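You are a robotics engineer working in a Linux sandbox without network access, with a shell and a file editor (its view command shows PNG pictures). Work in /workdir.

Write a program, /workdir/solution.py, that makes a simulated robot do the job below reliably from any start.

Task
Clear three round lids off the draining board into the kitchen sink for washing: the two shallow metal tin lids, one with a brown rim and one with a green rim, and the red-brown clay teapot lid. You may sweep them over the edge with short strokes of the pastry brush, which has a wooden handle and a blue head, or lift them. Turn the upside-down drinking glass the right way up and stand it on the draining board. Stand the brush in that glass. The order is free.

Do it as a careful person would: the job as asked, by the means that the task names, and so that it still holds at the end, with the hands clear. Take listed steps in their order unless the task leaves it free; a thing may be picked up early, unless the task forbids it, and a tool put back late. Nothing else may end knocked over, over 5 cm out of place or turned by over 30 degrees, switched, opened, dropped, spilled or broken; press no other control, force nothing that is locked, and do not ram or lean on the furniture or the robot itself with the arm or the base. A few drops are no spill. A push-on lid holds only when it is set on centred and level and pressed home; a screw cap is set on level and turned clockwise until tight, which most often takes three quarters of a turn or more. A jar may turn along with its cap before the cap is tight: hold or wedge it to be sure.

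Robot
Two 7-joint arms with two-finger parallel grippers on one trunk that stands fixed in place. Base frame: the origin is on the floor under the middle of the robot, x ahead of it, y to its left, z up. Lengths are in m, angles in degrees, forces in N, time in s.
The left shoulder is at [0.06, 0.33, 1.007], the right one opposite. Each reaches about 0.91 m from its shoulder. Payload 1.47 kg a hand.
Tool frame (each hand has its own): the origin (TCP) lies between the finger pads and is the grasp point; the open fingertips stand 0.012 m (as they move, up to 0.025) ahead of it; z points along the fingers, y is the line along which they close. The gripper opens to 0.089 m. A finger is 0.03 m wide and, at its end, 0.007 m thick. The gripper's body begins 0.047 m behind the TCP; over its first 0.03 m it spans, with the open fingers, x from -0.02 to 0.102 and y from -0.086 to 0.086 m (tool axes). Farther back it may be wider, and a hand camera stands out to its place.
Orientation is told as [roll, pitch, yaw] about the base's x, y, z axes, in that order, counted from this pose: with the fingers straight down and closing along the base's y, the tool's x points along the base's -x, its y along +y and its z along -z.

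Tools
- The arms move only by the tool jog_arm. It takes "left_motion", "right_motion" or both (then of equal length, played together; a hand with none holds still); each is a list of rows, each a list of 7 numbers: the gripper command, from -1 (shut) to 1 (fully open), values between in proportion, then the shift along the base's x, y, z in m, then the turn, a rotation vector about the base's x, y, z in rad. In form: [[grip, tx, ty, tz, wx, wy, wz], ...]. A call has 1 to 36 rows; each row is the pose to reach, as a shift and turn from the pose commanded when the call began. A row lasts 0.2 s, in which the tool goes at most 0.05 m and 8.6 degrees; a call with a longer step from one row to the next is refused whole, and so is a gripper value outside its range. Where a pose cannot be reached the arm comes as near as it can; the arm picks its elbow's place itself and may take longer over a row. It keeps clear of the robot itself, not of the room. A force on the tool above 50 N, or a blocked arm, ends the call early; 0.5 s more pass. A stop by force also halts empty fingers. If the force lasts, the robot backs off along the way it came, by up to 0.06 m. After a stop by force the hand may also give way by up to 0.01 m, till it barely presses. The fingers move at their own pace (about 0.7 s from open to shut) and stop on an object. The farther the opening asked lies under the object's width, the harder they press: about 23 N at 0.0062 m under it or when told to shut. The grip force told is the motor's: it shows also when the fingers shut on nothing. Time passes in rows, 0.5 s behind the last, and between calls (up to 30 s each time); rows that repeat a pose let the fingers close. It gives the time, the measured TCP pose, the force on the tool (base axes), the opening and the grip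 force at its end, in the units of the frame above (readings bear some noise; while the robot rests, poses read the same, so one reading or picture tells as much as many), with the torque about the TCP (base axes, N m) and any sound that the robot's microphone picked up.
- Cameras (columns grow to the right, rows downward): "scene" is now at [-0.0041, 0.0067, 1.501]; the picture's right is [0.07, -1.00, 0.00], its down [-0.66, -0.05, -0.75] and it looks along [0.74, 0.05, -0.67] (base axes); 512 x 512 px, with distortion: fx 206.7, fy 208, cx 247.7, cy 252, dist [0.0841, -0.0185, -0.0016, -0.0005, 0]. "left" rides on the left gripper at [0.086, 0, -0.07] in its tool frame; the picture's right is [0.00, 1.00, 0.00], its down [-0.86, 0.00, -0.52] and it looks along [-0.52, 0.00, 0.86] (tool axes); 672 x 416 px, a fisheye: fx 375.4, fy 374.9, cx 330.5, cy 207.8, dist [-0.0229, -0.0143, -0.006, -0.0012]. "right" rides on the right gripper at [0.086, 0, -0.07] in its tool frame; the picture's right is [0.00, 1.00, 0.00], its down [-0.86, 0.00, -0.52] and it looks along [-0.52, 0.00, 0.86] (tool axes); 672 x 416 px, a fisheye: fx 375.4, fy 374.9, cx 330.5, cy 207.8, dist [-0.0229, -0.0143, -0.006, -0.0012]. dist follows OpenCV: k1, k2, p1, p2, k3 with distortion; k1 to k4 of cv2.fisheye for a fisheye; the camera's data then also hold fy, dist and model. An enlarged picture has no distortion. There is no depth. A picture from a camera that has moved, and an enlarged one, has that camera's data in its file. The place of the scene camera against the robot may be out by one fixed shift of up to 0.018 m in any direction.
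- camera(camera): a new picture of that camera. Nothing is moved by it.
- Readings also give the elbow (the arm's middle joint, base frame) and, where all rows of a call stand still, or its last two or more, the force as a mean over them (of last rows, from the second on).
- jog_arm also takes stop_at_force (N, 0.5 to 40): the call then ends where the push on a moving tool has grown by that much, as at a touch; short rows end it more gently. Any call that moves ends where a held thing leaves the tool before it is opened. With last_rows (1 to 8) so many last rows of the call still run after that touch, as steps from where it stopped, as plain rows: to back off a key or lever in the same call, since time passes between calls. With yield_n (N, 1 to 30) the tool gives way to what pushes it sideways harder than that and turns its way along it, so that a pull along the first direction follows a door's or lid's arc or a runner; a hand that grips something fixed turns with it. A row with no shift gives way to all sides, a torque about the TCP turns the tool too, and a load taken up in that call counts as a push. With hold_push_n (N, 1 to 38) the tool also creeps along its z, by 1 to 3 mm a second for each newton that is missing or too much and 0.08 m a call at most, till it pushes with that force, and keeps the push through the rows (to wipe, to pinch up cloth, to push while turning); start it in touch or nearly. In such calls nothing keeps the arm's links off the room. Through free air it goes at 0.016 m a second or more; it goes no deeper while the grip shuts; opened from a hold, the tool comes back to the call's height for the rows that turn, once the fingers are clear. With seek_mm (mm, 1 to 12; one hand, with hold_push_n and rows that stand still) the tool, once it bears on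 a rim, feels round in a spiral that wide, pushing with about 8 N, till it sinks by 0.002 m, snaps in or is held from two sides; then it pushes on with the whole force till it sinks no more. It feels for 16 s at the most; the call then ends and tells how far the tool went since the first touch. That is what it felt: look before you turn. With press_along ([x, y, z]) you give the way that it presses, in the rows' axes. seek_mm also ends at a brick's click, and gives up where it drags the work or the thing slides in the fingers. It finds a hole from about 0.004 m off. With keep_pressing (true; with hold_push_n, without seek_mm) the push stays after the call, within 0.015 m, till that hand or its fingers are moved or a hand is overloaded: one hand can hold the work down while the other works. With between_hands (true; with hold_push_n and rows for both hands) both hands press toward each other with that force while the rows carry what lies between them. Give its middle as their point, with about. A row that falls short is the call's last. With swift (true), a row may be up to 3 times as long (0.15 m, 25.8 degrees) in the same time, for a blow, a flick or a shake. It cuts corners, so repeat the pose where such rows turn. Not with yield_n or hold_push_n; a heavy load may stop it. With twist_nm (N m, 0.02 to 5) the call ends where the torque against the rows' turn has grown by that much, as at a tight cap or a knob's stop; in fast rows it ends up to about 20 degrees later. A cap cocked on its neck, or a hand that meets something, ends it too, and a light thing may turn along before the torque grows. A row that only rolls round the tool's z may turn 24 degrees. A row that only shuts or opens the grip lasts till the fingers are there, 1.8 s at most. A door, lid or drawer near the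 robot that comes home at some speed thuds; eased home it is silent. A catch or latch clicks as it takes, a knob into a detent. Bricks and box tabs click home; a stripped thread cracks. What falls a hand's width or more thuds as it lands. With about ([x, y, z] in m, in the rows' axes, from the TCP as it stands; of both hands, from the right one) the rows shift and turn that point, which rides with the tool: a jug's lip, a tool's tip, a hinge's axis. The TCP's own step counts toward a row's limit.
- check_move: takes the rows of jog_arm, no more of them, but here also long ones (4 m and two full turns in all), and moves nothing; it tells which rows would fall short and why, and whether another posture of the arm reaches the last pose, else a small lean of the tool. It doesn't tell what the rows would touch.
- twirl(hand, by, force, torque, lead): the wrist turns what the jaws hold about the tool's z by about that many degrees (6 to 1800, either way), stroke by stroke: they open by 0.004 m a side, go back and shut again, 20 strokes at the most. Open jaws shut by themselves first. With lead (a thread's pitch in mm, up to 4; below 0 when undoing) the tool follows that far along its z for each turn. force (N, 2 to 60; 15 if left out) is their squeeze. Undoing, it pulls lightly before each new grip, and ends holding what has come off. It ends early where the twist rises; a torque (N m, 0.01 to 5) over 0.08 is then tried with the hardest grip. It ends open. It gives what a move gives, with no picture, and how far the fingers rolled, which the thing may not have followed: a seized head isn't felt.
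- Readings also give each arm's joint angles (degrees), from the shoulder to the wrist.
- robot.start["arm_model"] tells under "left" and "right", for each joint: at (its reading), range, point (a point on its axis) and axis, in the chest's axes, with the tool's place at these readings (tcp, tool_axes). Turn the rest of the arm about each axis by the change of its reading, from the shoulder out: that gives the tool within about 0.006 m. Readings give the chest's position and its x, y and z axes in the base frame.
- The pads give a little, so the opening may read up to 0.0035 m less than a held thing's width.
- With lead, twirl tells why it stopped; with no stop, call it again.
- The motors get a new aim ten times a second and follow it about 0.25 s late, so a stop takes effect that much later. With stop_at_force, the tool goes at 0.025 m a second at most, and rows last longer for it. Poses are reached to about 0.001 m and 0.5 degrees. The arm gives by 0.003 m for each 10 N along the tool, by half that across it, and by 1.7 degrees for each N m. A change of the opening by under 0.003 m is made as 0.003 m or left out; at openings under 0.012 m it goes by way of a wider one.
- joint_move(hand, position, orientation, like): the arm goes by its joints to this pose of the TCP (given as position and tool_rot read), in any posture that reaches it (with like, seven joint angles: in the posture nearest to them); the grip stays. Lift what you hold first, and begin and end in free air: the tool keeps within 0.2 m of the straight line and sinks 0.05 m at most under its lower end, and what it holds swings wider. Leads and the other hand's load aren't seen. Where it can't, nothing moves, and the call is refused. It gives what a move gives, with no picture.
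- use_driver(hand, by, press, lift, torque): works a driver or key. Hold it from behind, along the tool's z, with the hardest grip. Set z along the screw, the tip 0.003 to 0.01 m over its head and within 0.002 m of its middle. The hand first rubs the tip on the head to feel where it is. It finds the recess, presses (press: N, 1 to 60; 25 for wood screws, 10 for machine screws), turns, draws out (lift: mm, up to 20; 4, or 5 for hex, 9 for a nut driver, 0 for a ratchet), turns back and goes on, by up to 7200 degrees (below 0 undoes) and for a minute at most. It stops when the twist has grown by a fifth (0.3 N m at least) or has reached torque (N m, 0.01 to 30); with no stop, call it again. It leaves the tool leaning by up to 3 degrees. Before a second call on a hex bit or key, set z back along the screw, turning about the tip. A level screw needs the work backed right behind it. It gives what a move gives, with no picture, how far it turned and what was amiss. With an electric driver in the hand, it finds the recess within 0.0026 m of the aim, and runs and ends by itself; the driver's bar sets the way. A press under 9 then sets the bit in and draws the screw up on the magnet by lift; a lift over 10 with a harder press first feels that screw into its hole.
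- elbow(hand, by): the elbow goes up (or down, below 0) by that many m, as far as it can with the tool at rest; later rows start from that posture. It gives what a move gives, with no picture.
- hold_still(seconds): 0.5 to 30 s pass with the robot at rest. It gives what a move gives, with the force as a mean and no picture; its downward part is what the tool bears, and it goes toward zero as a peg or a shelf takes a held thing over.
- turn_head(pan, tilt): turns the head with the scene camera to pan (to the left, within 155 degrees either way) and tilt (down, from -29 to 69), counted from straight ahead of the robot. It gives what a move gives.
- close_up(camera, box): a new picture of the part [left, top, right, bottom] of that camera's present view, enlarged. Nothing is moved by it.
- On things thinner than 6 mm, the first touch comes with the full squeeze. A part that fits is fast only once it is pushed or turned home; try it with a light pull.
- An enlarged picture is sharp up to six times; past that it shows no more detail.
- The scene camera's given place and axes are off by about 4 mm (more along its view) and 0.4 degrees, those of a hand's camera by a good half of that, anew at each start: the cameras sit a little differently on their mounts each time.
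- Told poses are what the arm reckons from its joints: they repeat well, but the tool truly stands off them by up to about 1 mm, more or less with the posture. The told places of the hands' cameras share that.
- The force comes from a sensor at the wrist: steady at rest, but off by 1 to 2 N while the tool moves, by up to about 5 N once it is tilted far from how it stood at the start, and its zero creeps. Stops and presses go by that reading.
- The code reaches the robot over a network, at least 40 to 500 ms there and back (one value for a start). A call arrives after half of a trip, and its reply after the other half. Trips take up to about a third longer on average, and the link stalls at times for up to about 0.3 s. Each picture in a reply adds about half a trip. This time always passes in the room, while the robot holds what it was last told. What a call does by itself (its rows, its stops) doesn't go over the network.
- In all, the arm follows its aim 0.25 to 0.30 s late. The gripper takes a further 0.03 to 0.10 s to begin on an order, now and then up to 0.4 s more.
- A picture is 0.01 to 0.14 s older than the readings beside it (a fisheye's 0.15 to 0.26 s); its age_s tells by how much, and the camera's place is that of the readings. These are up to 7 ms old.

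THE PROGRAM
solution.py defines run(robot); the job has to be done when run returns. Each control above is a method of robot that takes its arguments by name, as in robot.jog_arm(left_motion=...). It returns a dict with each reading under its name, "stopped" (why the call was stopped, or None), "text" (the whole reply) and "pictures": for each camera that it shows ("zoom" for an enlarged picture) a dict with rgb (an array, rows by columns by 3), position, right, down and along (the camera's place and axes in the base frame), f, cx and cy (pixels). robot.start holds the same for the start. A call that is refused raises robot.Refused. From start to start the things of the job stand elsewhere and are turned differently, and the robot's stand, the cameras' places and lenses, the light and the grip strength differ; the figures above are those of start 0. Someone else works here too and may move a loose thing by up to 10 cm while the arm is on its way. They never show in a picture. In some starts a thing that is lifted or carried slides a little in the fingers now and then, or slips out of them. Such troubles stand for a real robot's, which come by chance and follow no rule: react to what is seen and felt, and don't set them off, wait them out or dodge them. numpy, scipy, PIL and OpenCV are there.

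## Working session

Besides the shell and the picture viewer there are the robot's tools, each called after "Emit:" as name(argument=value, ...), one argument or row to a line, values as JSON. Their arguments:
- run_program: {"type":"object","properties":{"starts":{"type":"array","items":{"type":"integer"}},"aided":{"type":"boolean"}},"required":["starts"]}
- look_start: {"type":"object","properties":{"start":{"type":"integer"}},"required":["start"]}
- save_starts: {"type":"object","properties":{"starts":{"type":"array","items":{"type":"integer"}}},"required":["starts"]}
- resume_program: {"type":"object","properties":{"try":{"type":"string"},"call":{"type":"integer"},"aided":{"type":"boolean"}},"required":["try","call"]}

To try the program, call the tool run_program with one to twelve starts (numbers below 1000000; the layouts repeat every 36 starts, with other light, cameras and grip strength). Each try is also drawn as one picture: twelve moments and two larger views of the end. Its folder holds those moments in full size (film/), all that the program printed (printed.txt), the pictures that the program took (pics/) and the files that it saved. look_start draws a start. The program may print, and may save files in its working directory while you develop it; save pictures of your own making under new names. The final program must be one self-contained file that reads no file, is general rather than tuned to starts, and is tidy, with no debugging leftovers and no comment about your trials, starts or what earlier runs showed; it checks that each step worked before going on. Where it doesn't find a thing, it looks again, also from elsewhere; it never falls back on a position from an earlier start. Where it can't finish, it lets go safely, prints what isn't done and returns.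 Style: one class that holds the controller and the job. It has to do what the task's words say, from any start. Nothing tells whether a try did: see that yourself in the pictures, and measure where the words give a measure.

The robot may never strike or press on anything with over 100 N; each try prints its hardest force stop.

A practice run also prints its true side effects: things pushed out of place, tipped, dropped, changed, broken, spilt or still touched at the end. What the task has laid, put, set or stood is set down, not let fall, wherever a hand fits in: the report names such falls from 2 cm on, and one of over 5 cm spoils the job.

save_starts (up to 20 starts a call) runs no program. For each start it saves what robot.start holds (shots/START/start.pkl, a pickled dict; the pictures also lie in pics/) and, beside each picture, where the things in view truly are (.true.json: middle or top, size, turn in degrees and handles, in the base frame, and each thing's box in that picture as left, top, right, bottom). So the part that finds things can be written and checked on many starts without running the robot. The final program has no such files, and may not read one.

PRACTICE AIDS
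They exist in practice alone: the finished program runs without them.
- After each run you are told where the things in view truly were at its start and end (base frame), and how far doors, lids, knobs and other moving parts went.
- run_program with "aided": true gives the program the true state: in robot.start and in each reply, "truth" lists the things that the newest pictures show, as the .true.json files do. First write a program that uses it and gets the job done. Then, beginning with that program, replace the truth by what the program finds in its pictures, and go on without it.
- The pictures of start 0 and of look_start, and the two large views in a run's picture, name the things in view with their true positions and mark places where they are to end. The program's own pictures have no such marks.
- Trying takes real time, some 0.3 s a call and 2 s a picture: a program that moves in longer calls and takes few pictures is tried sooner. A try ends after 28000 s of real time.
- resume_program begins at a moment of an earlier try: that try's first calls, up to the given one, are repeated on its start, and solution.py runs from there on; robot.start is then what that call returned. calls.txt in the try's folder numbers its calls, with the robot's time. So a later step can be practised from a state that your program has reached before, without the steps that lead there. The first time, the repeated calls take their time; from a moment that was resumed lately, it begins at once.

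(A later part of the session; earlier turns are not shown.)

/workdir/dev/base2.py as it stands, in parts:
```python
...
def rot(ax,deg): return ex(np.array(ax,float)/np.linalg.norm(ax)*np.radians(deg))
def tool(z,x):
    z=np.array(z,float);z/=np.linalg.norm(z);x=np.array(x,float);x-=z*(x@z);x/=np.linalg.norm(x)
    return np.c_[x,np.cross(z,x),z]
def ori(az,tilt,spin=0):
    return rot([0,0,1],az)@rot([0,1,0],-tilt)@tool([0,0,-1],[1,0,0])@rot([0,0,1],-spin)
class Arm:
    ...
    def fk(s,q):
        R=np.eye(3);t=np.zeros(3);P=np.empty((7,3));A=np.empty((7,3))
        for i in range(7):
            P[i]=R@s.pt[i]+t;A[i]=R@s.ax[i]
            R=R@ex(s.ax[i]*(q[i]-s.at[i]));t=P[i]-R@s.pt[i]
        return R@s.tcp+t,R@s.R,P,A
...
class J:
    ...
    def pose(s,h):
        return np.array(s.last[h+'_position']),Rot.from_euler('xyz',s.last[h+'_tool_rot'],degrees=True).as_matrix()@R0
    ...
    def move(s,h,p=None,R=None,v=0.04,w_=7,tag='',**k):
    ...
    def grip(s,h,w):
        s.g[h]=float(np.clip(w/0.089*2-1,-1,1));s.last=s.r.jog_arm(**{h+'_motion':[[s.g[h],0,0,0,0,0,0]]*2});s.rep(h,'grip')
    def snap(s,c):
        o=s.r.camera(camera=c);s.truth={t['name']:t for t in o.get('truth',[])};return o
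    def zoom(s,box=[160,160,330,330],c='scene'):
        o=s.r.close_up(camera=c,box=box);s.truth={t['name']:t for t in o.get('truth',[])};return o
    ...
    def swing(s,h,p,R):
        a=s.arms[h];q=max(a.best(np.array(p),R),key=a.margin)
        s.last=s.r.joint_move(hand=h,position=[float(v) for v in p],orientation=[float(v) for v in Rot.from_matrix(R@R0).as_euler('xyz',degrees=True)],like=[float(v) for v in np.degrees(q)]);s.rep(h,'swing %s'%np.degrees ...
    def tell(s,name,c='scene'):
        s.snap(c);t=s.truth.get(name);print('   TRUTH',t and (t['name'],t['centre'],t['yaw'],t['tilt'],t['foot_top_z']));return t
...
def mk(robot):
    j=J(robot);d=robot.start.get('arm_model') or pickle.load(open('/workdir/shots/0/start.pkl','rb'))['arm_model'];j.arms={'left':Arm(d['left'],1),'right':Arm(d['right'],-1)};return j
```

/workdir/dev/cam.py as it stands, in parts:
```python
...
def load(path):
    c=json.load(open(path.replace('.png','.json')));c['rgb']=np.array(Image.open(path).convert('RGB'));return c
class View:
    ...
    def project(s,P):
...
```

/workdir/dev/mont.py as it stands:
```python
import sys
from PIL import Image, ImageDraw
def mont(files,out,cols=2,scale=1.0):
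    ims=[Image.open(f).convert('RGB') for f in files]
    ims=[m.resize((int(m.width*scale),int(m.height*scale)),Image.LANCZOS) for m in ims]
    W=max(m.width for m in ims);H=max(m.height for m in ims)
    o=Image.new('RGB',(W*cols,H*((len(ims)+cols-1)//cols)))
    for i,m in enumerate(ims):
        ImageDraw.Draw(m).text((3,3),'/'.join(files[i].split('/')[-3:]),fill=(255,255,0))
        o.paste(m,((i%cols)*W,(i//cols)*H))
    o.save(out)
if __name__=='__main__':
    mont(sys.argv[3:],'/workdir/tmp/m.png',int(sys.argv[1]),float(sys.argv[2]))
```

Emit:
run_program(
  starts=[2],
  aided=true,
)

```text
start 2: the program ran to its end; ended at 51 s after 31 calls; force stops 0; side effects: glass is still touched; picture: runs/005_start2/film.png
truly, at the start (base frame, m): coffee bean tin lid middle [0.563, -0.007, 0.858], turned 39.0 degrees; kitchen sink middle [0.775, -0.32, 0.746], turned -90.0 degrees; ground coffee tin lid middle [0.564, 0.142, 0.858], turned -169.0 degrees; teapot lid middle [0.706, 0.021, 0.867], turned -69.0 degrees; drinking glass middle [0.83, 0.205, 0.902], turned -90.0 degrees; draining board top [0.66, 0.08, 0.852], turned -90.0 degrees; pastry brush middle [0.605, 0.299, 0.857], turned -179.0 degrees
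truly, at the end (base frame, m): coffee bean tin lid middle [0.563, -0.007, 0.858], turned 39.0 degrees; kitchen sink middle [0.775, -0.32, 0.746], turned -90.0 degrees; ground coffee tin lid middle [0.564, 0.142, 0.858], turned -169.0 degrees; teapot lid middle [0.706, 0.021, 0.867], turned -69.0 degrees; drinking glass middle [0.662, 0.1, 0.941], turned 106.0 degrees; draining board top [0.66, 0.08, 0.852], turned -90.0 degrees; pastry brush middle [0.605, 0.299, 0.857], turned -179.0 degrees; sink unit cutlery drawer middle [0.738, 0.212, 0.701], slid to 0.0 (shut 0.0, open 0.389); gas stove knob middle [0.59, 0.462, 0.736], turned to 0.0 degrees (shut 0.0, open 150.0); frying pan middle [0.71, 0.545, 0.843], turned 170.0 degrees; kitchen sponge middle [0.88, -0.17, 0.698]
truly, parts that move: gas stove knob turns from 0 (shut) to 150 (open) degrees: 0 at the start, 0 to 0 on the way, 0 at the end; sink unit cutlery drawer slides from 0 (shut) to 389 (open) mm: 0 at the start, 0 to 0 on the way, 0 at the end; gas cock turns from 0 (shut) to 90 (open) degrees: 0 at the start, 0 to 0 on the way, 0 at the end
0.03] w 0.0888 0.2 q [9.3, 41.6, 3.5, 85.6, 44.1, 4.3, -49.8]  []
grip left 16.0 [0.8296, 0.2044, 0.9254] [-0.3, 50.0, 161.8] F [-1.6, 0.1, 2.2] T [0.14, 0.09, 0.05] w 0.0699 27.8 q [9.3, 41.6, 3.5, 85.7, 44.1, 4.3, -49.9]  []
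   TRUTH ('drinking glass', [0.83, 0.205, 0.902], -90.0, 180, [0.852, 0.952])
 left 17.8 [0.8303, 0.2051, 0.9565] [-0.4, 50.0, 161.7] F [-1.2, -0.2, -0.6] T [0.06, 0.06, 0.06] w 0.0699 27.9 q [11.8, 38.9, -0.7, 85.3, 41.8, 8.0, -45.7]  []
   TRUTH ('drinking glass', [0.831, 0.205, 0.933], -90.0, 180, [0.883, 0.983])
 left 20.3 [0.6893, 0.1496, 0.9894] [0.1, 49.8, 162.0] F [-1.3, -0.1, -0.2] T [0.05, 0.06, 0.03] w 0.0699 28.1 q [24.1, 14.3, -3.0, 118.1, 42.3, -2.8, -39.6]  []
   TRUTH ('drinking glass', [0.69, 0.151, 0.966], -90.0, 180, [0.916, 1.017])
 left 26.7 [0.6402, 0.1233, 0.9642] [24.2, -53.0, -105.7] F [-0.8, 0.5, -2.3] T [-0.03, -0.06, 0.07] w 0.0699 28.1 q [21.4, 20.7, -19.4, 106.1, 75.4, 62.6, 46.6]  []
   TRUTH ('drinking glass', [0.641, 0.103, 0.968], 0.0, 75, [0.915, 1.02])
swing [18. 20. -0. 94. 58. 55. 67.] right 29.7 [0.6301, -0.0035, 1.0359] [-21.3, -47.3, 110.3] F [0.3, -0.5, 0.3] T [0.02, 0.03, 0.04] w 0.0888 0.0 q [17.0, 19.9, 0.9, 94.1, 57.4, 55.7, 67.0]  []
 right 34.3 [0.6403, 0.0646, 0.9792] [-22.2, -47.7, 110.6] F [0.1, -0.5, 0.0] T [0.06, 0.02, 0.02] w 0.0888 0.1 q [21.5, 29.3, 4.2, 89.8, 60.5, 46.3, 65.5]  []
grip right 36.4 [0.6403, 0.0643, 0.9795] [-22.3, -47.6, 110.4] F [1.1, -1.2, 0.2] T [0.02, 0.01, 0.02] w 0.0775 27.6 q [21.5, 29.1, 4.2, 90.0, 60.5, 46.1, 65.6]  []
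   TRUTH ('drinking glass', [0.641, 0.103, 0.968], -1.0, 75, [0.915, 1.02])
grip left 38.2 [0.6405, 0.1237, 0.9641] [24.3, -52.9, -105.9] F [-1.0, 1.1, 0.3] T [-0.05, -0.08, 0.09] w 0.0888 0.0 q [21.3, 20.8, -19.4, 106.0, 75.2, 62.7, 46.6]  []
   TRUTH ('drinking glass', [0.64, 0.103, 0.967], -1.0, 75, [0.914, 1.02])
 left 40.0 [0.624, 0.1875, 1.0074] [24.3, -52.9, -105.9] F [-1.4, 0.9, 0.2] T [-0.05, -0.11, 0.15] w 0.0888 0.0 q [16.9, 14.5, -22.7, 107.6, 68.9, 69.8, 48.4]  []
   TRUTH ('drinking glass', [0.641, 0.103, 0.967], -1.0, 74, [0.914, 1.02])
 left 44.0 [0.5504, 0.3503, 1.1005] [0.1, 10.1, 179.6] F [-0.1, -0.5, 0.4] T [0.07, -0.01, 0.01] w 0.0888 0.2 q [20.5, -6.3, -21.7, 104.2, -2.1, 71.5, -1.1]  []
 right 50.7 [0.6597, 0.0999, 0.9811] [0.0, 24.8, -145.1] F [0.1, -0.3, 0.2] T [0.03, 0.03, 0.02] w 0.0775 27.5 q [36.4, 36.5, -0.9, 72.5, 0.2, 46.2, 0.8]  []
   TRUTH ('drinking glass', [0.662, 0.101, 0.941], 106.0, 1, [0.89, 0.992])
```

```bash
cd /workdir; cut -c1-220 runs/005_start2/printed.txt | head -8; P=runs/005_start2/pics; ls $P/*.png | tr '\n' ' '; python3 dev/mont.py 3 0.7 $(ls $P/*.png | tail -n +5 | grep -v zoom | head -12); cp tmp/m.png tmp/m2.png; python3 dev/mont.py 3 0.9 $P/*zoom.png
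```

```text
swing [ -3. -15.   1. 110.   1.  75.  -3.] right 3.6 [0.5002, -0.3503, 1.1198] [-0.2, 9.8, 180.0] F [0.4, -0.1, 0.1] T [0.01, 0.06, 0.01] w 0.0888 0.1 q [-0.6, -14.8, -2.0, 110.0, 0.1, 75.0, -2.6]  []
swing [ -8. -15.   1. 110.   1.  75.  -7.] left 7.3 [0.4997, 0.3804, 1.1199] [0.1, 10.0, 180.0] F [0.0, -0.2, 0.8] T [0.03, 0.02, 0.0] w 0.0888 0.1 q [-7.1, -14.5, -0.1, 109.7, 1.4, 74.9, -7.5]  []
   TRUTH ('drinking glass', [0.83, 0.205, 0.902], -90.0, 180, [0.852, 0.952])
swing [ 11.  22.  -0. 102.  43.   9. -47.] left 9.8 [0.7643, 0.2262, 1.0137] [-0.1, 49.8, 162.0] F [-1.5, 0.0, 2.0] T [0.06, 0.06, 0.05] w 0.0888 0.1 q [11.5, 21.6, -1.2, 102.3, 42.8, 8.9, -47.0]  []
   TRUTH ('drinking glass', [0.83, 0.205, 0.902], -90.0, 180, [0.852, 0.952])
 left 11.3 [0.794, 0.2172, 0.9586] [0.4, 50.3, 162.3] F [-1.9, -0.7, 1.6] T [0.12, 0.01, 0.13] w 0.0888 0.0 q [6.7, 31.8, 6.1, 95.8, 47.1, 3.8, -53.2]  []
 left 14.5 [0.8298, 0.2042, 0.9257] [-0.3, 50.0, 161.8] F [-1.5, 0.1, 1.8] T [0.05, 0.06, 0.03] w 0.0888 0.2 q [9.3, 41.6, 3.5, 85.6, 44.1, 4.3, -49.8]  []
grip left 16.0 [0.8296, 0.2044, 0.9254] [-0.3, 50.0, 161.8] F [-1.6, 0.1, 2.2] T [0.14, 0.09, 0.05] w 0.0699 27.8 q [9.3, 41.6, 3.5, 85.7, 44.1, 4.3, -49.9]  []
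runs/005_start2/pics/000_left.png runs/005_start2/pics/000_right.png runs/005_start2/pics/000_scene.png runs/005_start2/pics/004_scene.png runs/005_start2/pics/006_left.png runs/005_start2/pics/008_left.png runs/005_start2/pics/012_left.png runs/005_start2/pics/014_left.png runs/005_start2/pics/017_left.png runs/005_start2/pics/020_left.png runs/005_start2/pics/021_zoom.png runs/005_start2/pics/023_right.png runs/005_start2/pics/026_zoom.png runs/005_start2/pics/028_right.png runs/005_start2/pics/030_right.png runs/005_start2/pics/033_right.png runs/005_start2/pics/037_right.png runs/005_start2/pics/038_zoom.png 
```

View /workdir/tmp/m2.png

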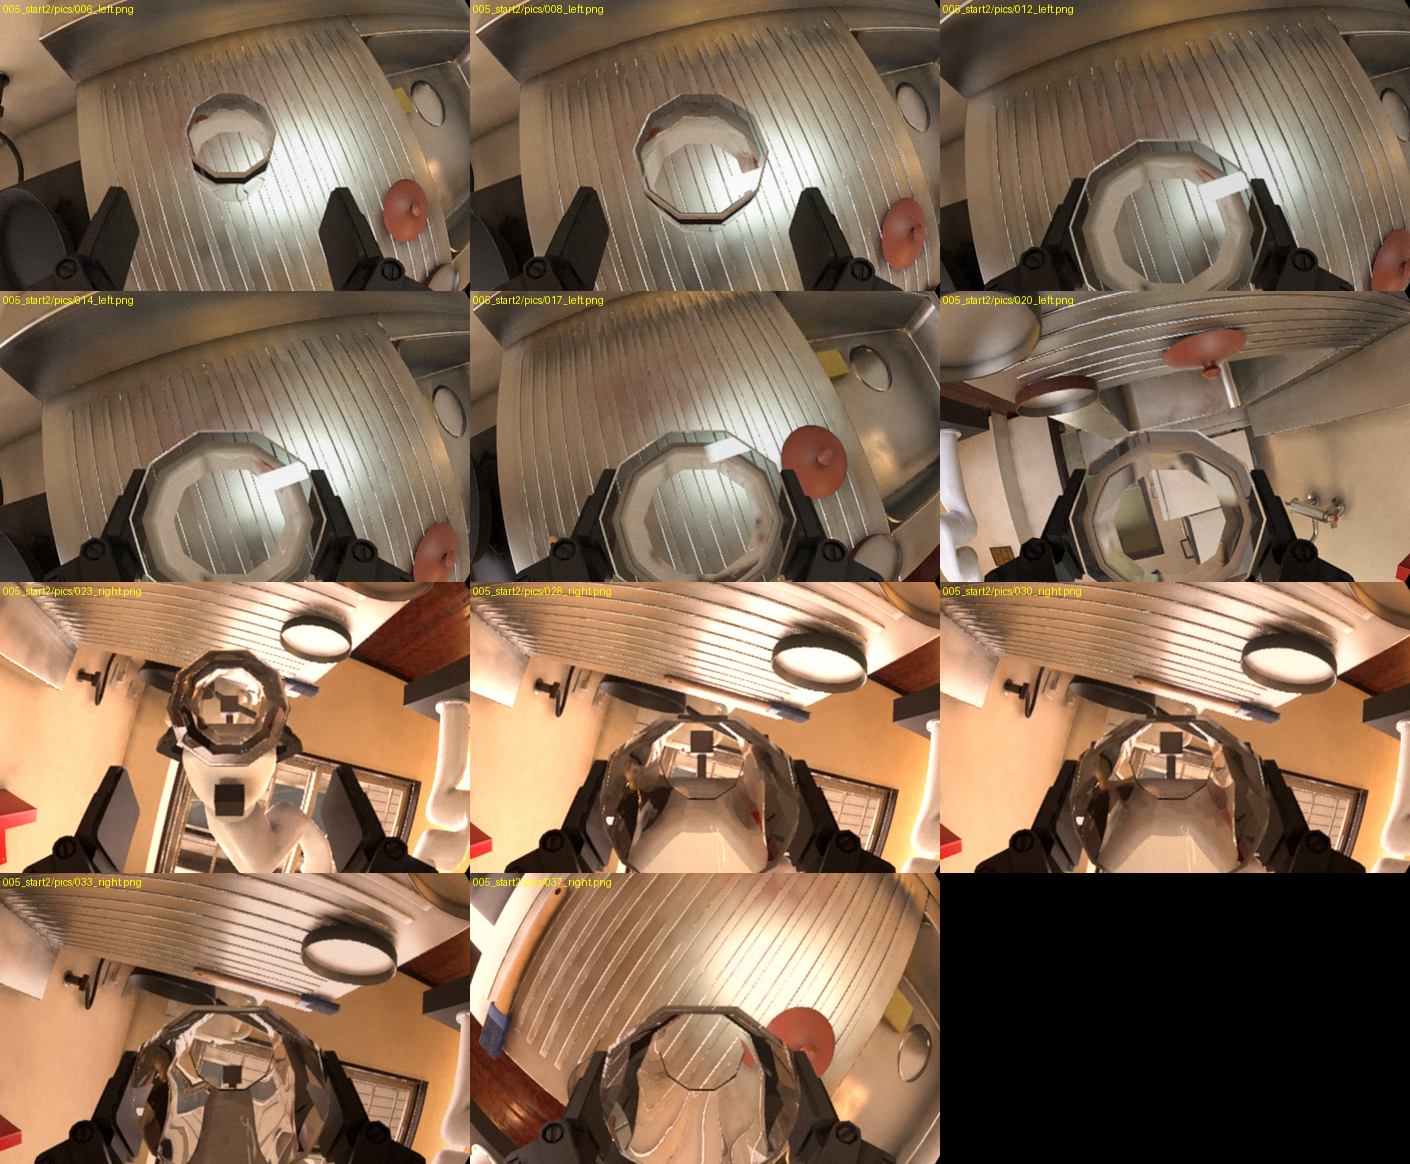

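View /workdir/tmp/m.png

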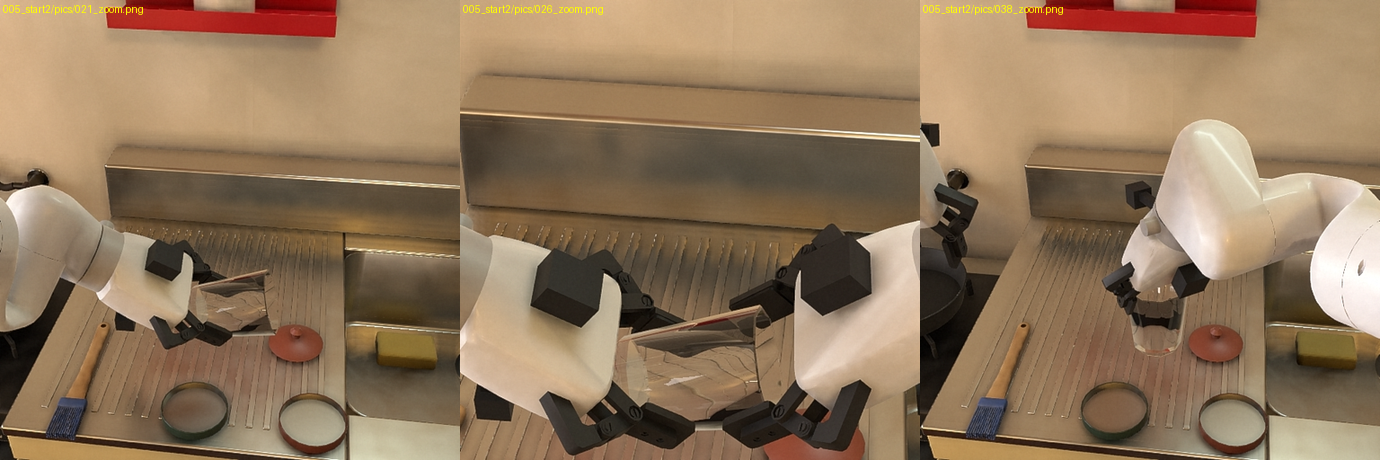

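```bash
cd /workdir; cat > dev/ovl.py <<'EOF'
import sys;sys.path.insert(0,'/workdir/dev')
from cam import *
from fastkin import *
from scipy.spatial.transform import Rotation as Rot
R0=np.diag([-1.,1,-1])
def spheres(w):
    ext=np.interp(w,[0,.015,.03,.05,.07,.089],[.0248,.0256,.0251,.0232,.019,.0124])
    S=[]
    for s in (-1,1):
        for x in (-.011,0,.011): S+=[(x,s*(w/2+.0035),ext-.004,.004)]
        S+=[(0,s*(w/2+.004),ext-.028,.015),(0,s*(w/2+.012),ext-.05,.016),(0,s*(.04+.35*w),ext-.07,.016),(0,s*.03,-.075,.032)]
    S+=[(0,0,z,.05) for z in (-.11,-.16,-.21,-.25)]
    S+=[(.086,0,-.075,.024),(.055,0,-.095,.025),(-.052,0,-.095,.028)]
    return np.array(S)
def draw(f,hands):
    v=View(load(f));im=cv2.resize(v.rgb,None,fx=1.3,fy=1.3)
    for arm,p,e,w,q in hands:
        R=Rot.from_euler('xyz',e,degrees=True).as_matrix()@R0;S=spheres(w);C=S[:,:3]@R.T+p;r=S[:,3]
        P=arm.fk(np.radians(q))[2];A=np.array([P[4]+(P[3]-P[4])*t for t in np.linspace(0,1,6)]+[P[2]]);C=np.r_[C,A];r=np.r_[r,[.06]*7]
        for c,rr in zip(C,r):
            u=v.project(c)*1.3;cv2.circle(im,(int(u[0]),int(u[1])),int(1.3*rr*v.f[0]/np.linalg.norm(c-v.o)),(0,255,0),1)
    return im
a=draw('runs/005_start2/pics/021_zoom.png',[(L,[0.6402,0.1233,0.9642],[24.2,-53.0,-105.7],.07,[21.4,20.7,-19.4,106.1,75.4,62.6,46.6])])
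b=draw('runs/005_start2/pics/038_zoom.png',[(Rr,[0.6597,0.0999,0.9811],[0.0,24.8,-145.1],.0775,[36.4,36.5,-0.9,72.5,0.2,46.2,0.8])])
c=draw('runs/004_start0/pics/015_right.png',[(L,[0.5503,0.2008,1.0999],[0.1,0.1,90.1],.089,[150.9,-78.3,-46.8,80.6,-82.5,134.0,-30.6])])
d=draw('runs/004_start0/pics/049_zoom.png',[(Rr,[0.7293,-0.371,0.7074],[0.1,0.0,179.7],0,[20.3,68.3,-40.5,66.7,44.2,59.8,-23.0])])
o=np.zeros((666*2,666*2,3),np.uint8);o[:666,:666]=a;o[:666,666:]=b;o[666:666+c.shape[0],:666]=c[:,:666];o[666:,666:]=d
Image.fromarray(o).save('tmp/m.png')
EOF
python3 dev/ovl.py
cat dev/base2.py > solution.py; cat >> solution.py <<'EOF'
def run(robot):
    j=mk(robot)
    j.swing('right',[0.5,-0.35,1.12],ori(0,10))
    j.swing('left',[0.5,0.38,1.12],ori(0,10))
    j.snap('scene');T=j.truth
    def place(p,R,w):
        j.move('right',[p[0],p[1],0.95],R,v=0.03)
        j.move('right',[p[0],p[1],0.74],R,v=0.03)
        j.move('right',[p[0],p[1],0.69],R,v=0.002,stop_at_force=3)
        j.grip('right',w);j.move('right',[p[0],p[1],0.95],R,v=0.03);j.snap('right')
        print([(k,t.get('centre'),t.get('tilt')) for k,t in j.truth.items() if 'lid' in k])
    N='coffee bean tin lid';c=np.array(T[N]['centre'])
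    R=ori(30,0);p=c-R[:,1]*0.0415*np.sign(R[1,1]);p[2]=0.852+0.0253
    j.grip('right',0.03);j.swing('right',p+[0,0,0.08],R);j.tell(N,'right')
    j.move('right',p+[0,0,0.012]);j.move('right',p-[0,0,0.003],v=0.002,stop_at_force=3);j.move('right',j.pose('right')[0]+[0,0,0.0015])
    j.grip('right',0);j.tell(N,'right');j.move('right',p+[0,0,0.07],v=0.02);j.tell(N,'right')
    place([0.72,-0.45],ori(0,0),0.025)
    N='teapot lid';c=np.array(T[N]['centre'])
    j.grip('right',0.089)
    j.swing('right',[0.66,0.0,1.0],ori(20,25));j.move('right',[0.63,0.0,0.92],ori(20,85,180-1e-3)if 0 else ori(20,40));j.snap('right')
    j.move('right',[0.6,0.0,1.0],ori(20,15))
    R=ori(28,20);p=c.copy();p[2]=0.872;p-=0.024*R[:,2]
    j.grip('right',0.04);j.move('right',p+[0,0,0.06],R);j.tell(N,'right')
    j.move('right',p+[0,0,0.02]);j.move('right',p-[0,0,0.02],v=0.002,stop_at_force=3);j.tell(N,'right');j.move('right',j.pose('right')[0]+[0,0,0.0015])
    j.grip('right',0);j.tell(N,'right');j.move('right',p+[0,0,0.07],v=0.02);j.tell(N,'right')
    o=robot.close_up(camera='left',box=[0,0,672,416])
    place([0.76,-0.32],ori(30,20),0.04)
    j.move('right',[0.5,-0.35,1.12],ori(0,10))
    N='pastry brush';t=T[N];c=np.array(t['centre']);u=rot([0,0,1],t['yaw'])@[1,0,0]
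    R=tool([0,0,-1],-u);p=c-0.055*u;p[2]=0.852+0.024
    j.grip('left',0.045);j.swing('left',p+[0,0,0.1],R);j.tell(N,'left')
    j.move('left',p+[0,0,0.012]);j.move('left',p-[0,0,0.004],v=0.002,stop_at_force=3);j.move('left',j.pose('left')[0]+[0,0,0.002])
    j.grip('left',0);j.tell(N,'left');j.move('left',p+[0,0,0.16],v=0.02);j.tell(N,'left')
    j.move('left',[0.66,0.15,1.06],tool([0.3,-1,0],[0,0,1]),w_=5);j.tell(N);j.zoom([200,190,290,280])
EOF
```

```text
(no output)
```

View /workdir/tmp/m.png

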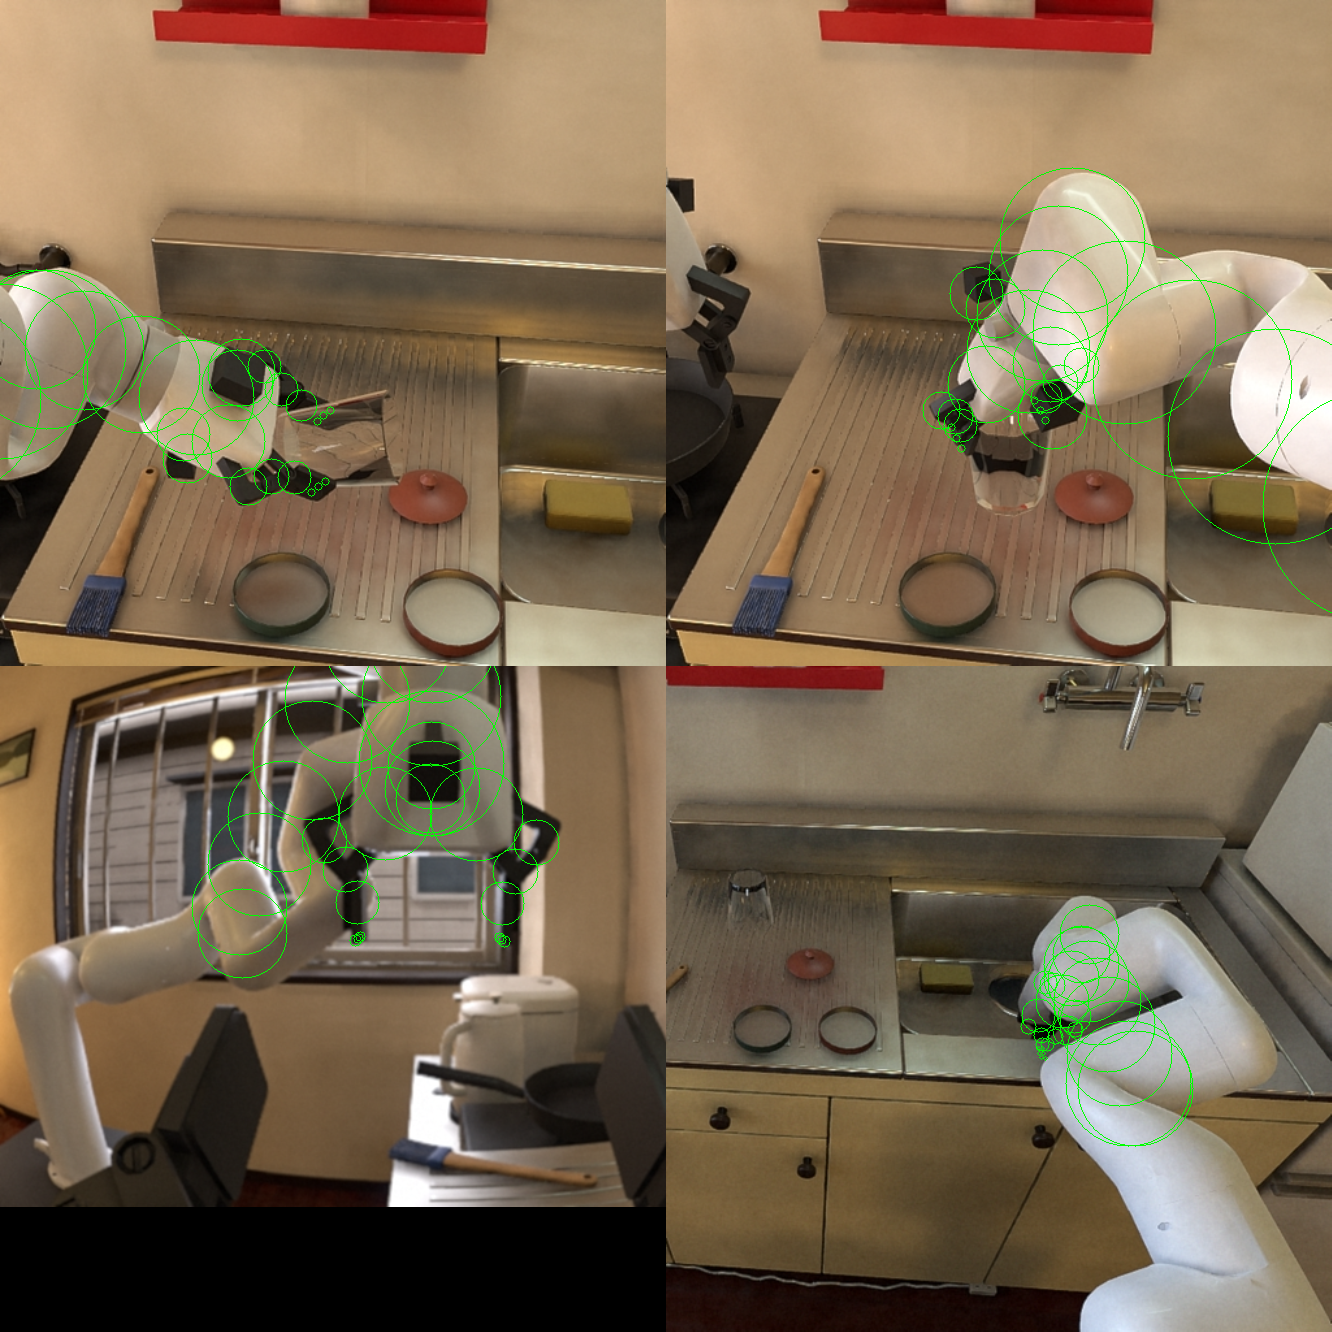

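Emit:
run_program(
  starts=[2],
  aided=true,
)

```text
start 2: the program ran to its end; ended at 89 s after 56 calls; force stops 0; side effects: oil brush is still touched; picture: runs/006_start2/film.png
truly, at the start (base frame, m): coffee bean tin lid middle [0.563, -0.007, 0.858], turned 39.0 degrees; kitchen sink middle [0.775, -0.32, 0.746], turned -90.0 degrees; ground coffee tin lid middle [0.564, 0.142, 0.858], turned -169.0 degrees; teapot lid middle [0.706, 0.021, 0.867], turned -69.0 degrees; drinking glass middle [0.83, 0.205, 0.902], turned -90.0 degrees; draining board top [0.66, 0.08, 0.852], turned -90.0 degrees; pastry brush middle [0.605, 0.299, 0.857], turned -179.0 degrees
truly, at the end (base frame, m): coffee bean tin lid middle [0.719, -0.412, 0.689], turned 10.0 degrees; kitchen sink middle [0.775, -0.32, 0.746], turned -90.0 degrees; ground coffee tin lid middle [0.564, 0.142, 0.858], turned -169.0 degrees; teapot lid middle [0.769, -0.316, 0.698], turned -68.0 degrees; drinking glass middle [0.83, 0.205, 0.902], turned -90.0 degrees; draining board top [0.66, 0.08, 0.852], turned -90.0 degrees; pastry brush middle [0.666, 0.132, 1.005], turned 180.0 degrees; sink unit cutlery drawer middle [0.738, 0.212, 0.701], slid to 0.0 (shut 0.0, open 0.389); utensil pot middle [1.021, 0.165, 1.313], turned -90.0 degrees
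truly, parts that move: gas stove knob turns from 0 (shut) to 150 (open) degrees: 0 at the start, 0 to 0 on the way, 0 at the end; sink unit cutlery drawer slides from 0 (shut) to 389 (open) mm: 0 at the start, 0 to 0 on the way, 0 at the end; sink unit cupboard left door turns from 0 (shut) to 100 (open) degrees: 0 at the start, 0 to 0 on the way, 0 at the end; cold water tap turns from 0 (shut) to 120 (open) degrees: 0 at the start, 0 to 0 on the way, 0 at the end; hot water tap turns from 0 (shut) to 120 (open) degrees: 0 at the start, 0 to 0 on the way, 0 at the end; microwave door turns from 0 (shut) to 95 (open) degrees: 0 at the start, 0 to 0 on the way, 0 at the end; sink unit cupboard right door turns from 0 (shut) to 100 (open) degrees: 0 at the start, 0 to 0 on the way, 0 at the end; gas cock turns from 0 (shut) to 90 (open) degrees: 0 at the start, 0 to 0 on the way, 0 at the end
tool changed by as much as was asked; the commanded pose now lies on the row's line, as far along as the tool got []
grip right 64.6 [0.7607, -0.3197, 0.7259] [-0.2, 20.1, -149.9] F [0.3, -0.1, -0.1] T [0.03, 0.04, 0.02] w 0.0405 0.1 q [-6.7, 54.1, 7.6, 83.5, 11.1, 26.3, -42.6]  []
 right 67.1 [0.7594, -0.3203, 0.9508] [0.4, 20.0, -149.8] F [0.1, -0.2, 0.9] T [0.01, 0.03, 0.02] w 0.0405 0.0 q [-6.3, 34.2, 6.1, 78.3, 8.6, 50.7, -36.4]  []
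[('coffee bean tin lid', [0.719, -0.412, 0.689], 0), ('ground coffee tin lid', [0.564, 0.142, 0.858], 0), ('teapot lid', [0.769, -0.316, 0.698], 0)]
 right 69.8 [0.4993, -0.3498, 1.1195] [-0.2, 9.9, 179.6] F [0.4, -0.1, 0.2] T [0.03, 0.06, 0.0] w 0.0405 0.1 q [-5.2, -15.1, 1.9, 110.3, 1.3, 74.9, -3.1]  []
grip left 71.4 [0.4997, 0.38, 1.1198] [0.1, 10.0, 179.9] F [-0.5, -0.7, 0.8] T [0.1, -0.05, 0.02] w 0.0448 0.0 q [-7.0, -14.5, -0.1, 109.7, 1.4, 74.9, -7.5]  []
swing [ 3. 26. -0. 81.  0. 73.  4.] left 73.3 [0.6601, 0.299, 0.9752] [0.1, 0.1, -179.0] F [0.1, -0.3, -0.1] T [0.04, 0.01, 0.0] w 0.0448 0.1 q [2.4, 25.7, 0.7, 81.4, -0.3, 72.8, 4.2]  []
   TRUTH ('pastry brush', [0.605, 0.299, 0.857], -179.0, 0, [0.851, 0.863])
 left 74.8 [0.6598, 0.3009, 0.8895] [0.1, 0.1, -178.9] F [0.0, -0.4, 0.4] T [0.07, -0.01, 0.0] w 0.0448 0.0 q [2.3, 29.0, 0.6, 90.6, -0.3, 60.3, 4.0]  []
 left 77.2 [0.66, 0.3009, 0.8767] [0.1, 0.0, -179.0] F [0.0, 0.3, 1.4] T [0.08, 0.04, -0.02] w 0.0443 0.0 q [2.3, 29.9, 0.6, 91.3, -0.3, 58.8, 4.0] stopped in row 8 (left hand): the force on the tool changed by as much as was asked; the commanded pose now lies on the row's line, as far along as the tool got []
 left 78.3 [0.6601, 0.2994, 0.8792] [0.1, 0.1, -179.0] F [-0.2, -0.4, 0.1] T [0.06, -0.04, 0.0] w 0.0448 0.0 q [2.4, 29.7, 0.6, 91.2, -0.3, 58.9, 4.1]  []
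grip left 79.8 [0.66, 0.3004, 0.8787] [0.1, 0.0, -178.9] F [-0.1, -0.8, 0.1] T [0.07, 0.0, 0.03] w 0.0173 27.4 q [2.3, 29.8, 0.6, 91.2, -0.3, 59.0, 4.1]  []
   TRUTH ('pastry brush', [0.605, 0.299, 0.857], -178.0, 0, [0.851, 0.863])
 left 82.4 [0.6596, 0.2993, 1.0356] [0.1, 0.0, -179.0] F [0.3, -0.3, -0.8] T [0.04, 0.01, 0.0] w 0.0173 27.4 q [2.4, 25.8, 0.7, 71.4, -0.2, 82.8, 4.1]  []
   TRUTH ('pastry brush', [0.605, 0.299, 1.015], -179.0, 0, [1.009, 1.02])
 left 88.2 [0.6606, 0.1506, 1.0601] [89.7, 90.0, -163.3] F [-1.6, 1.5, -0.2] T [0.03, 0.02, 0.17] w 0.0173 27.4 q [-17.4, 22.3, 14.9, 106.7, 94.1, 76.1, -129.3]  []
   TRUTH ('pastry brush', [0.666, 0.131, 1.005], -176.0, 90, [0.901, 1.108])
```

```bash
cd /workdir; sed -e 's/ T \[[^]]*\]//; s/ q \[[^]]*\]//; s/the force on the tool.*//' runs/006_start2/printed.txt | sed -n '3,38p' | cut -c1-150; P=runs/006_start2/pics; ls $P/*.png | xargs -n1 basename| tr '\n' ' '; python3 dev/mont.py 3 0.66 $(ls $P/*.png | tail -n +5 | grep -v "scene\|zoom" | head -12)
```

```text
grip right 9.1 [0.4999, -0.35, 1.12] [-0.1, 9.8, -179.9] F [0.1, -0.1, 0.1] w 0.03 0.1  []
swing [29. 25.  0. 85. -0. 70. -1.] right 10.8 [0.5832, -0.042, 0.9564] [0.0, 0.0, -150.2] F [0.1, 0.1, -0.3] w 0.03 0.0  []
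   TRUTH ('coffee bean tin lid', [0.563, -0.007, 0.858], 39.0, 0, [0.852, 0.864])
 right 12.2 [0.5844, -0.0437, 0.8905] [0.0, 0.0, -150.1] F [0.3, 0.2, 0.6] w 0.03 0.0  []
 right 14.5 [0.5842, -0.0429, 0.8806] [0.0, 0.0, -150.1] F [0.1, -0.3, 0.6] w 0.03 0.0 stopped in row 8 (right hand): 
 right 15.4 [0.5843, -0.0438, 0.8815] [0.0, 0.0, -150.2] F [0.0, -0.1, 0.1] w 0.03 0.1  []
grip right 16.7 [0.5841, -0.0428, 0.8815] [0.0, -0.1, -150.1] F [0.2, -0.3, 0.0] w 0.0081 27.5  []
   TRUTH ('coffee bean tin lid', [0.565, -0.01, 0.858], 39.0, 0, [0.852, 0.864])
 right 18.5 [0.5833, -0.0435, 0.9481] [0.0, -0.1, -150.2] F [0.1, 0.1, -0.4] w 0.0081 27.8  []
   TRUTH ('coffee bean tin lid', [0.564, -0.011, 0.924], 39.0, 0, [0.918, 0.931])
 right 22.5 [0.7211, -0.4498, 0.9502] [-0.1, 0.2, -179.5] F [0.2, 0.6, 0.2] w 0.0081 27.9  []
 right 25.0 [0.7191, -0.4499, 0.7391] [0.0, 0.1, 179.9] F [-0.3, 0.4, -0.9] w 0.0081 27.9  []
 right 28.8 [0.7195, -0.4498, 0.7126] [0.0, 0.1, 179.9] F [0.1, -0.2, 0.5] w 0.0081 28.0 stopped in row 15 (right hand): 
grip right 30.0 [0.7196, -0.4498, 0.7126] [0.1, -0.4, 179.9] F [0.3, -0.3, 0.1] w 0.0251 0.1  []
 right 32.5 [0.7202, -0.4507, 0.9509] [0.1, 0.4, 179.9] F [0.7, 0.1, 0.0] w 0.0251 0.1  []
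[('coffee bean tin lid', [0.719, -0.412, 0.689], 0), ('ground coffee tin lid', [0.564, 0.142, 0.858], 0), ('teapot lid', [0.706, 0.021, 0.867], 0)]
grip right 34.5 [0.7203, -0.4503, 0.95] [0.1, 0.4, 179.9] F [0.3, -0.2, -0.4] w 0.0888 0.1  []
swing [32. 24. -3. 89. -4. 43. 12.] right 36.2 [0.6606, 0.0001, 1.0005] [0.2, 25.0, -160.1] F [0.1, 0.5, 0.6] w 0.0888 0.0  []
 right 38.2 [0.6289, 0.0009, 0.9197] [-0.1, 40.1, -159.8] F [0.3, 0.1, -0.1] w 0.0888 0.1  []
 right 41.0 [0.6005, -0.0006, 1.0006] [0.2, 14.8, -159.8] F [0.1, -0.1, 0.0] w 0.0888 0.1  []
grip right 42.5 [0.601, -0.0015, 0.9999] [0.2, 14.8, -159.8] F [0.2, -0.2, -0.1] w 0.04 0.1  []
 right 44.6 [0.6981, 0.0177, 0.9552] [0.0, 20.2, -152.4] F [0.1, -0.2, -0.1] w 0.04 0.1  []
   TRUTH ('teapot lid', [0.706, 0.021, 0.867], -69.0, 0, [0.852, 0.882])
 right 46.7 [0.6989, 0.0176, 0.914] [0.0, 20.2, -152.4] F [0.3, -0.2, -0.1] w 0.04 0.1  []
 right 50.1 [0.699, 0.0169, 0.8912] [-0.1, 20.2, -152.5] F [0.3, -0.3, 0.7] w 0.04 0.1 stopped in row 13 (right hand): 
   TRUTH ('teapot lid', [0.706, 0.021, 0.867], -69.0, 0, [0.852, 0.882])
 right 51.3 [0.699, 0.0168, 0.8931] [0.0, 20.2, -152.4] F [0.2, -0.4, 0.1] w 0.04 0.1  []
grip right 52.8 [0.6988, 0.017, 0.8941] [-0.1, 20.3, -151.9] F [0.2, 0.5, 2.3] w 0.0175 28.3  []
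   TRUTH ('teapot lid', [0.706, 0.021, 0.867], -69.0, 0, [0.852, 0.882])
 right 54.6 [0.6989, 0.0169, 0.9628] [-0.2, 19.9, -152.0] F [0.2, -0.2, -0.6] w 0.0175 27.9  []
   TRUTH ('teapot lid', [0.706, 0.021, 0.935], -69.0, 0, [0.92, 0.951])
 right 58.5 [0.7595, -0.3202, 0.9507] [-0.1, 20.2, -150.4] F [0.2, 0.0, -0.5] w 0.0175 27.6  []
 right 60.8 [0.7606, -0.3196, 0.7401] [-0.1, 20.2, -149.9] F [0.5, 0.1, 0.0] w 0.0175 27.2  []
 right 63.3 [0.7608, -0.3197, 0.726] [-0.2, 20.0, -149.9] F [-0.1, -0.2, 0.2] w 0.0175 28.6 stopped in row 9 (right hand): 
grip right 64.6 [0.7607, -0.3197, 0.7259] [-0.2, 20.1, -149.9] F [0.3, -0.1, -0.1] w 0.0405 0.1  []
 right 67.1 [0.7594, -0.3203, 0.9508] [0.4, 20.0, -149.8] F [0.1, -0.2, 0.9] w 0.0405 0.0  []
000_left.png 000_right.png 000_scene.png 004_scene.png 007_right.png 013_right.png 015_right.png 023_right.png 028_right.png 033_right.png 037_right.png 041_right.png 043_right.png 044_zoom.png 052_right.png 057_left.png 063_left.png 066_left.png 069_scene.png 070_zoom.png 
```

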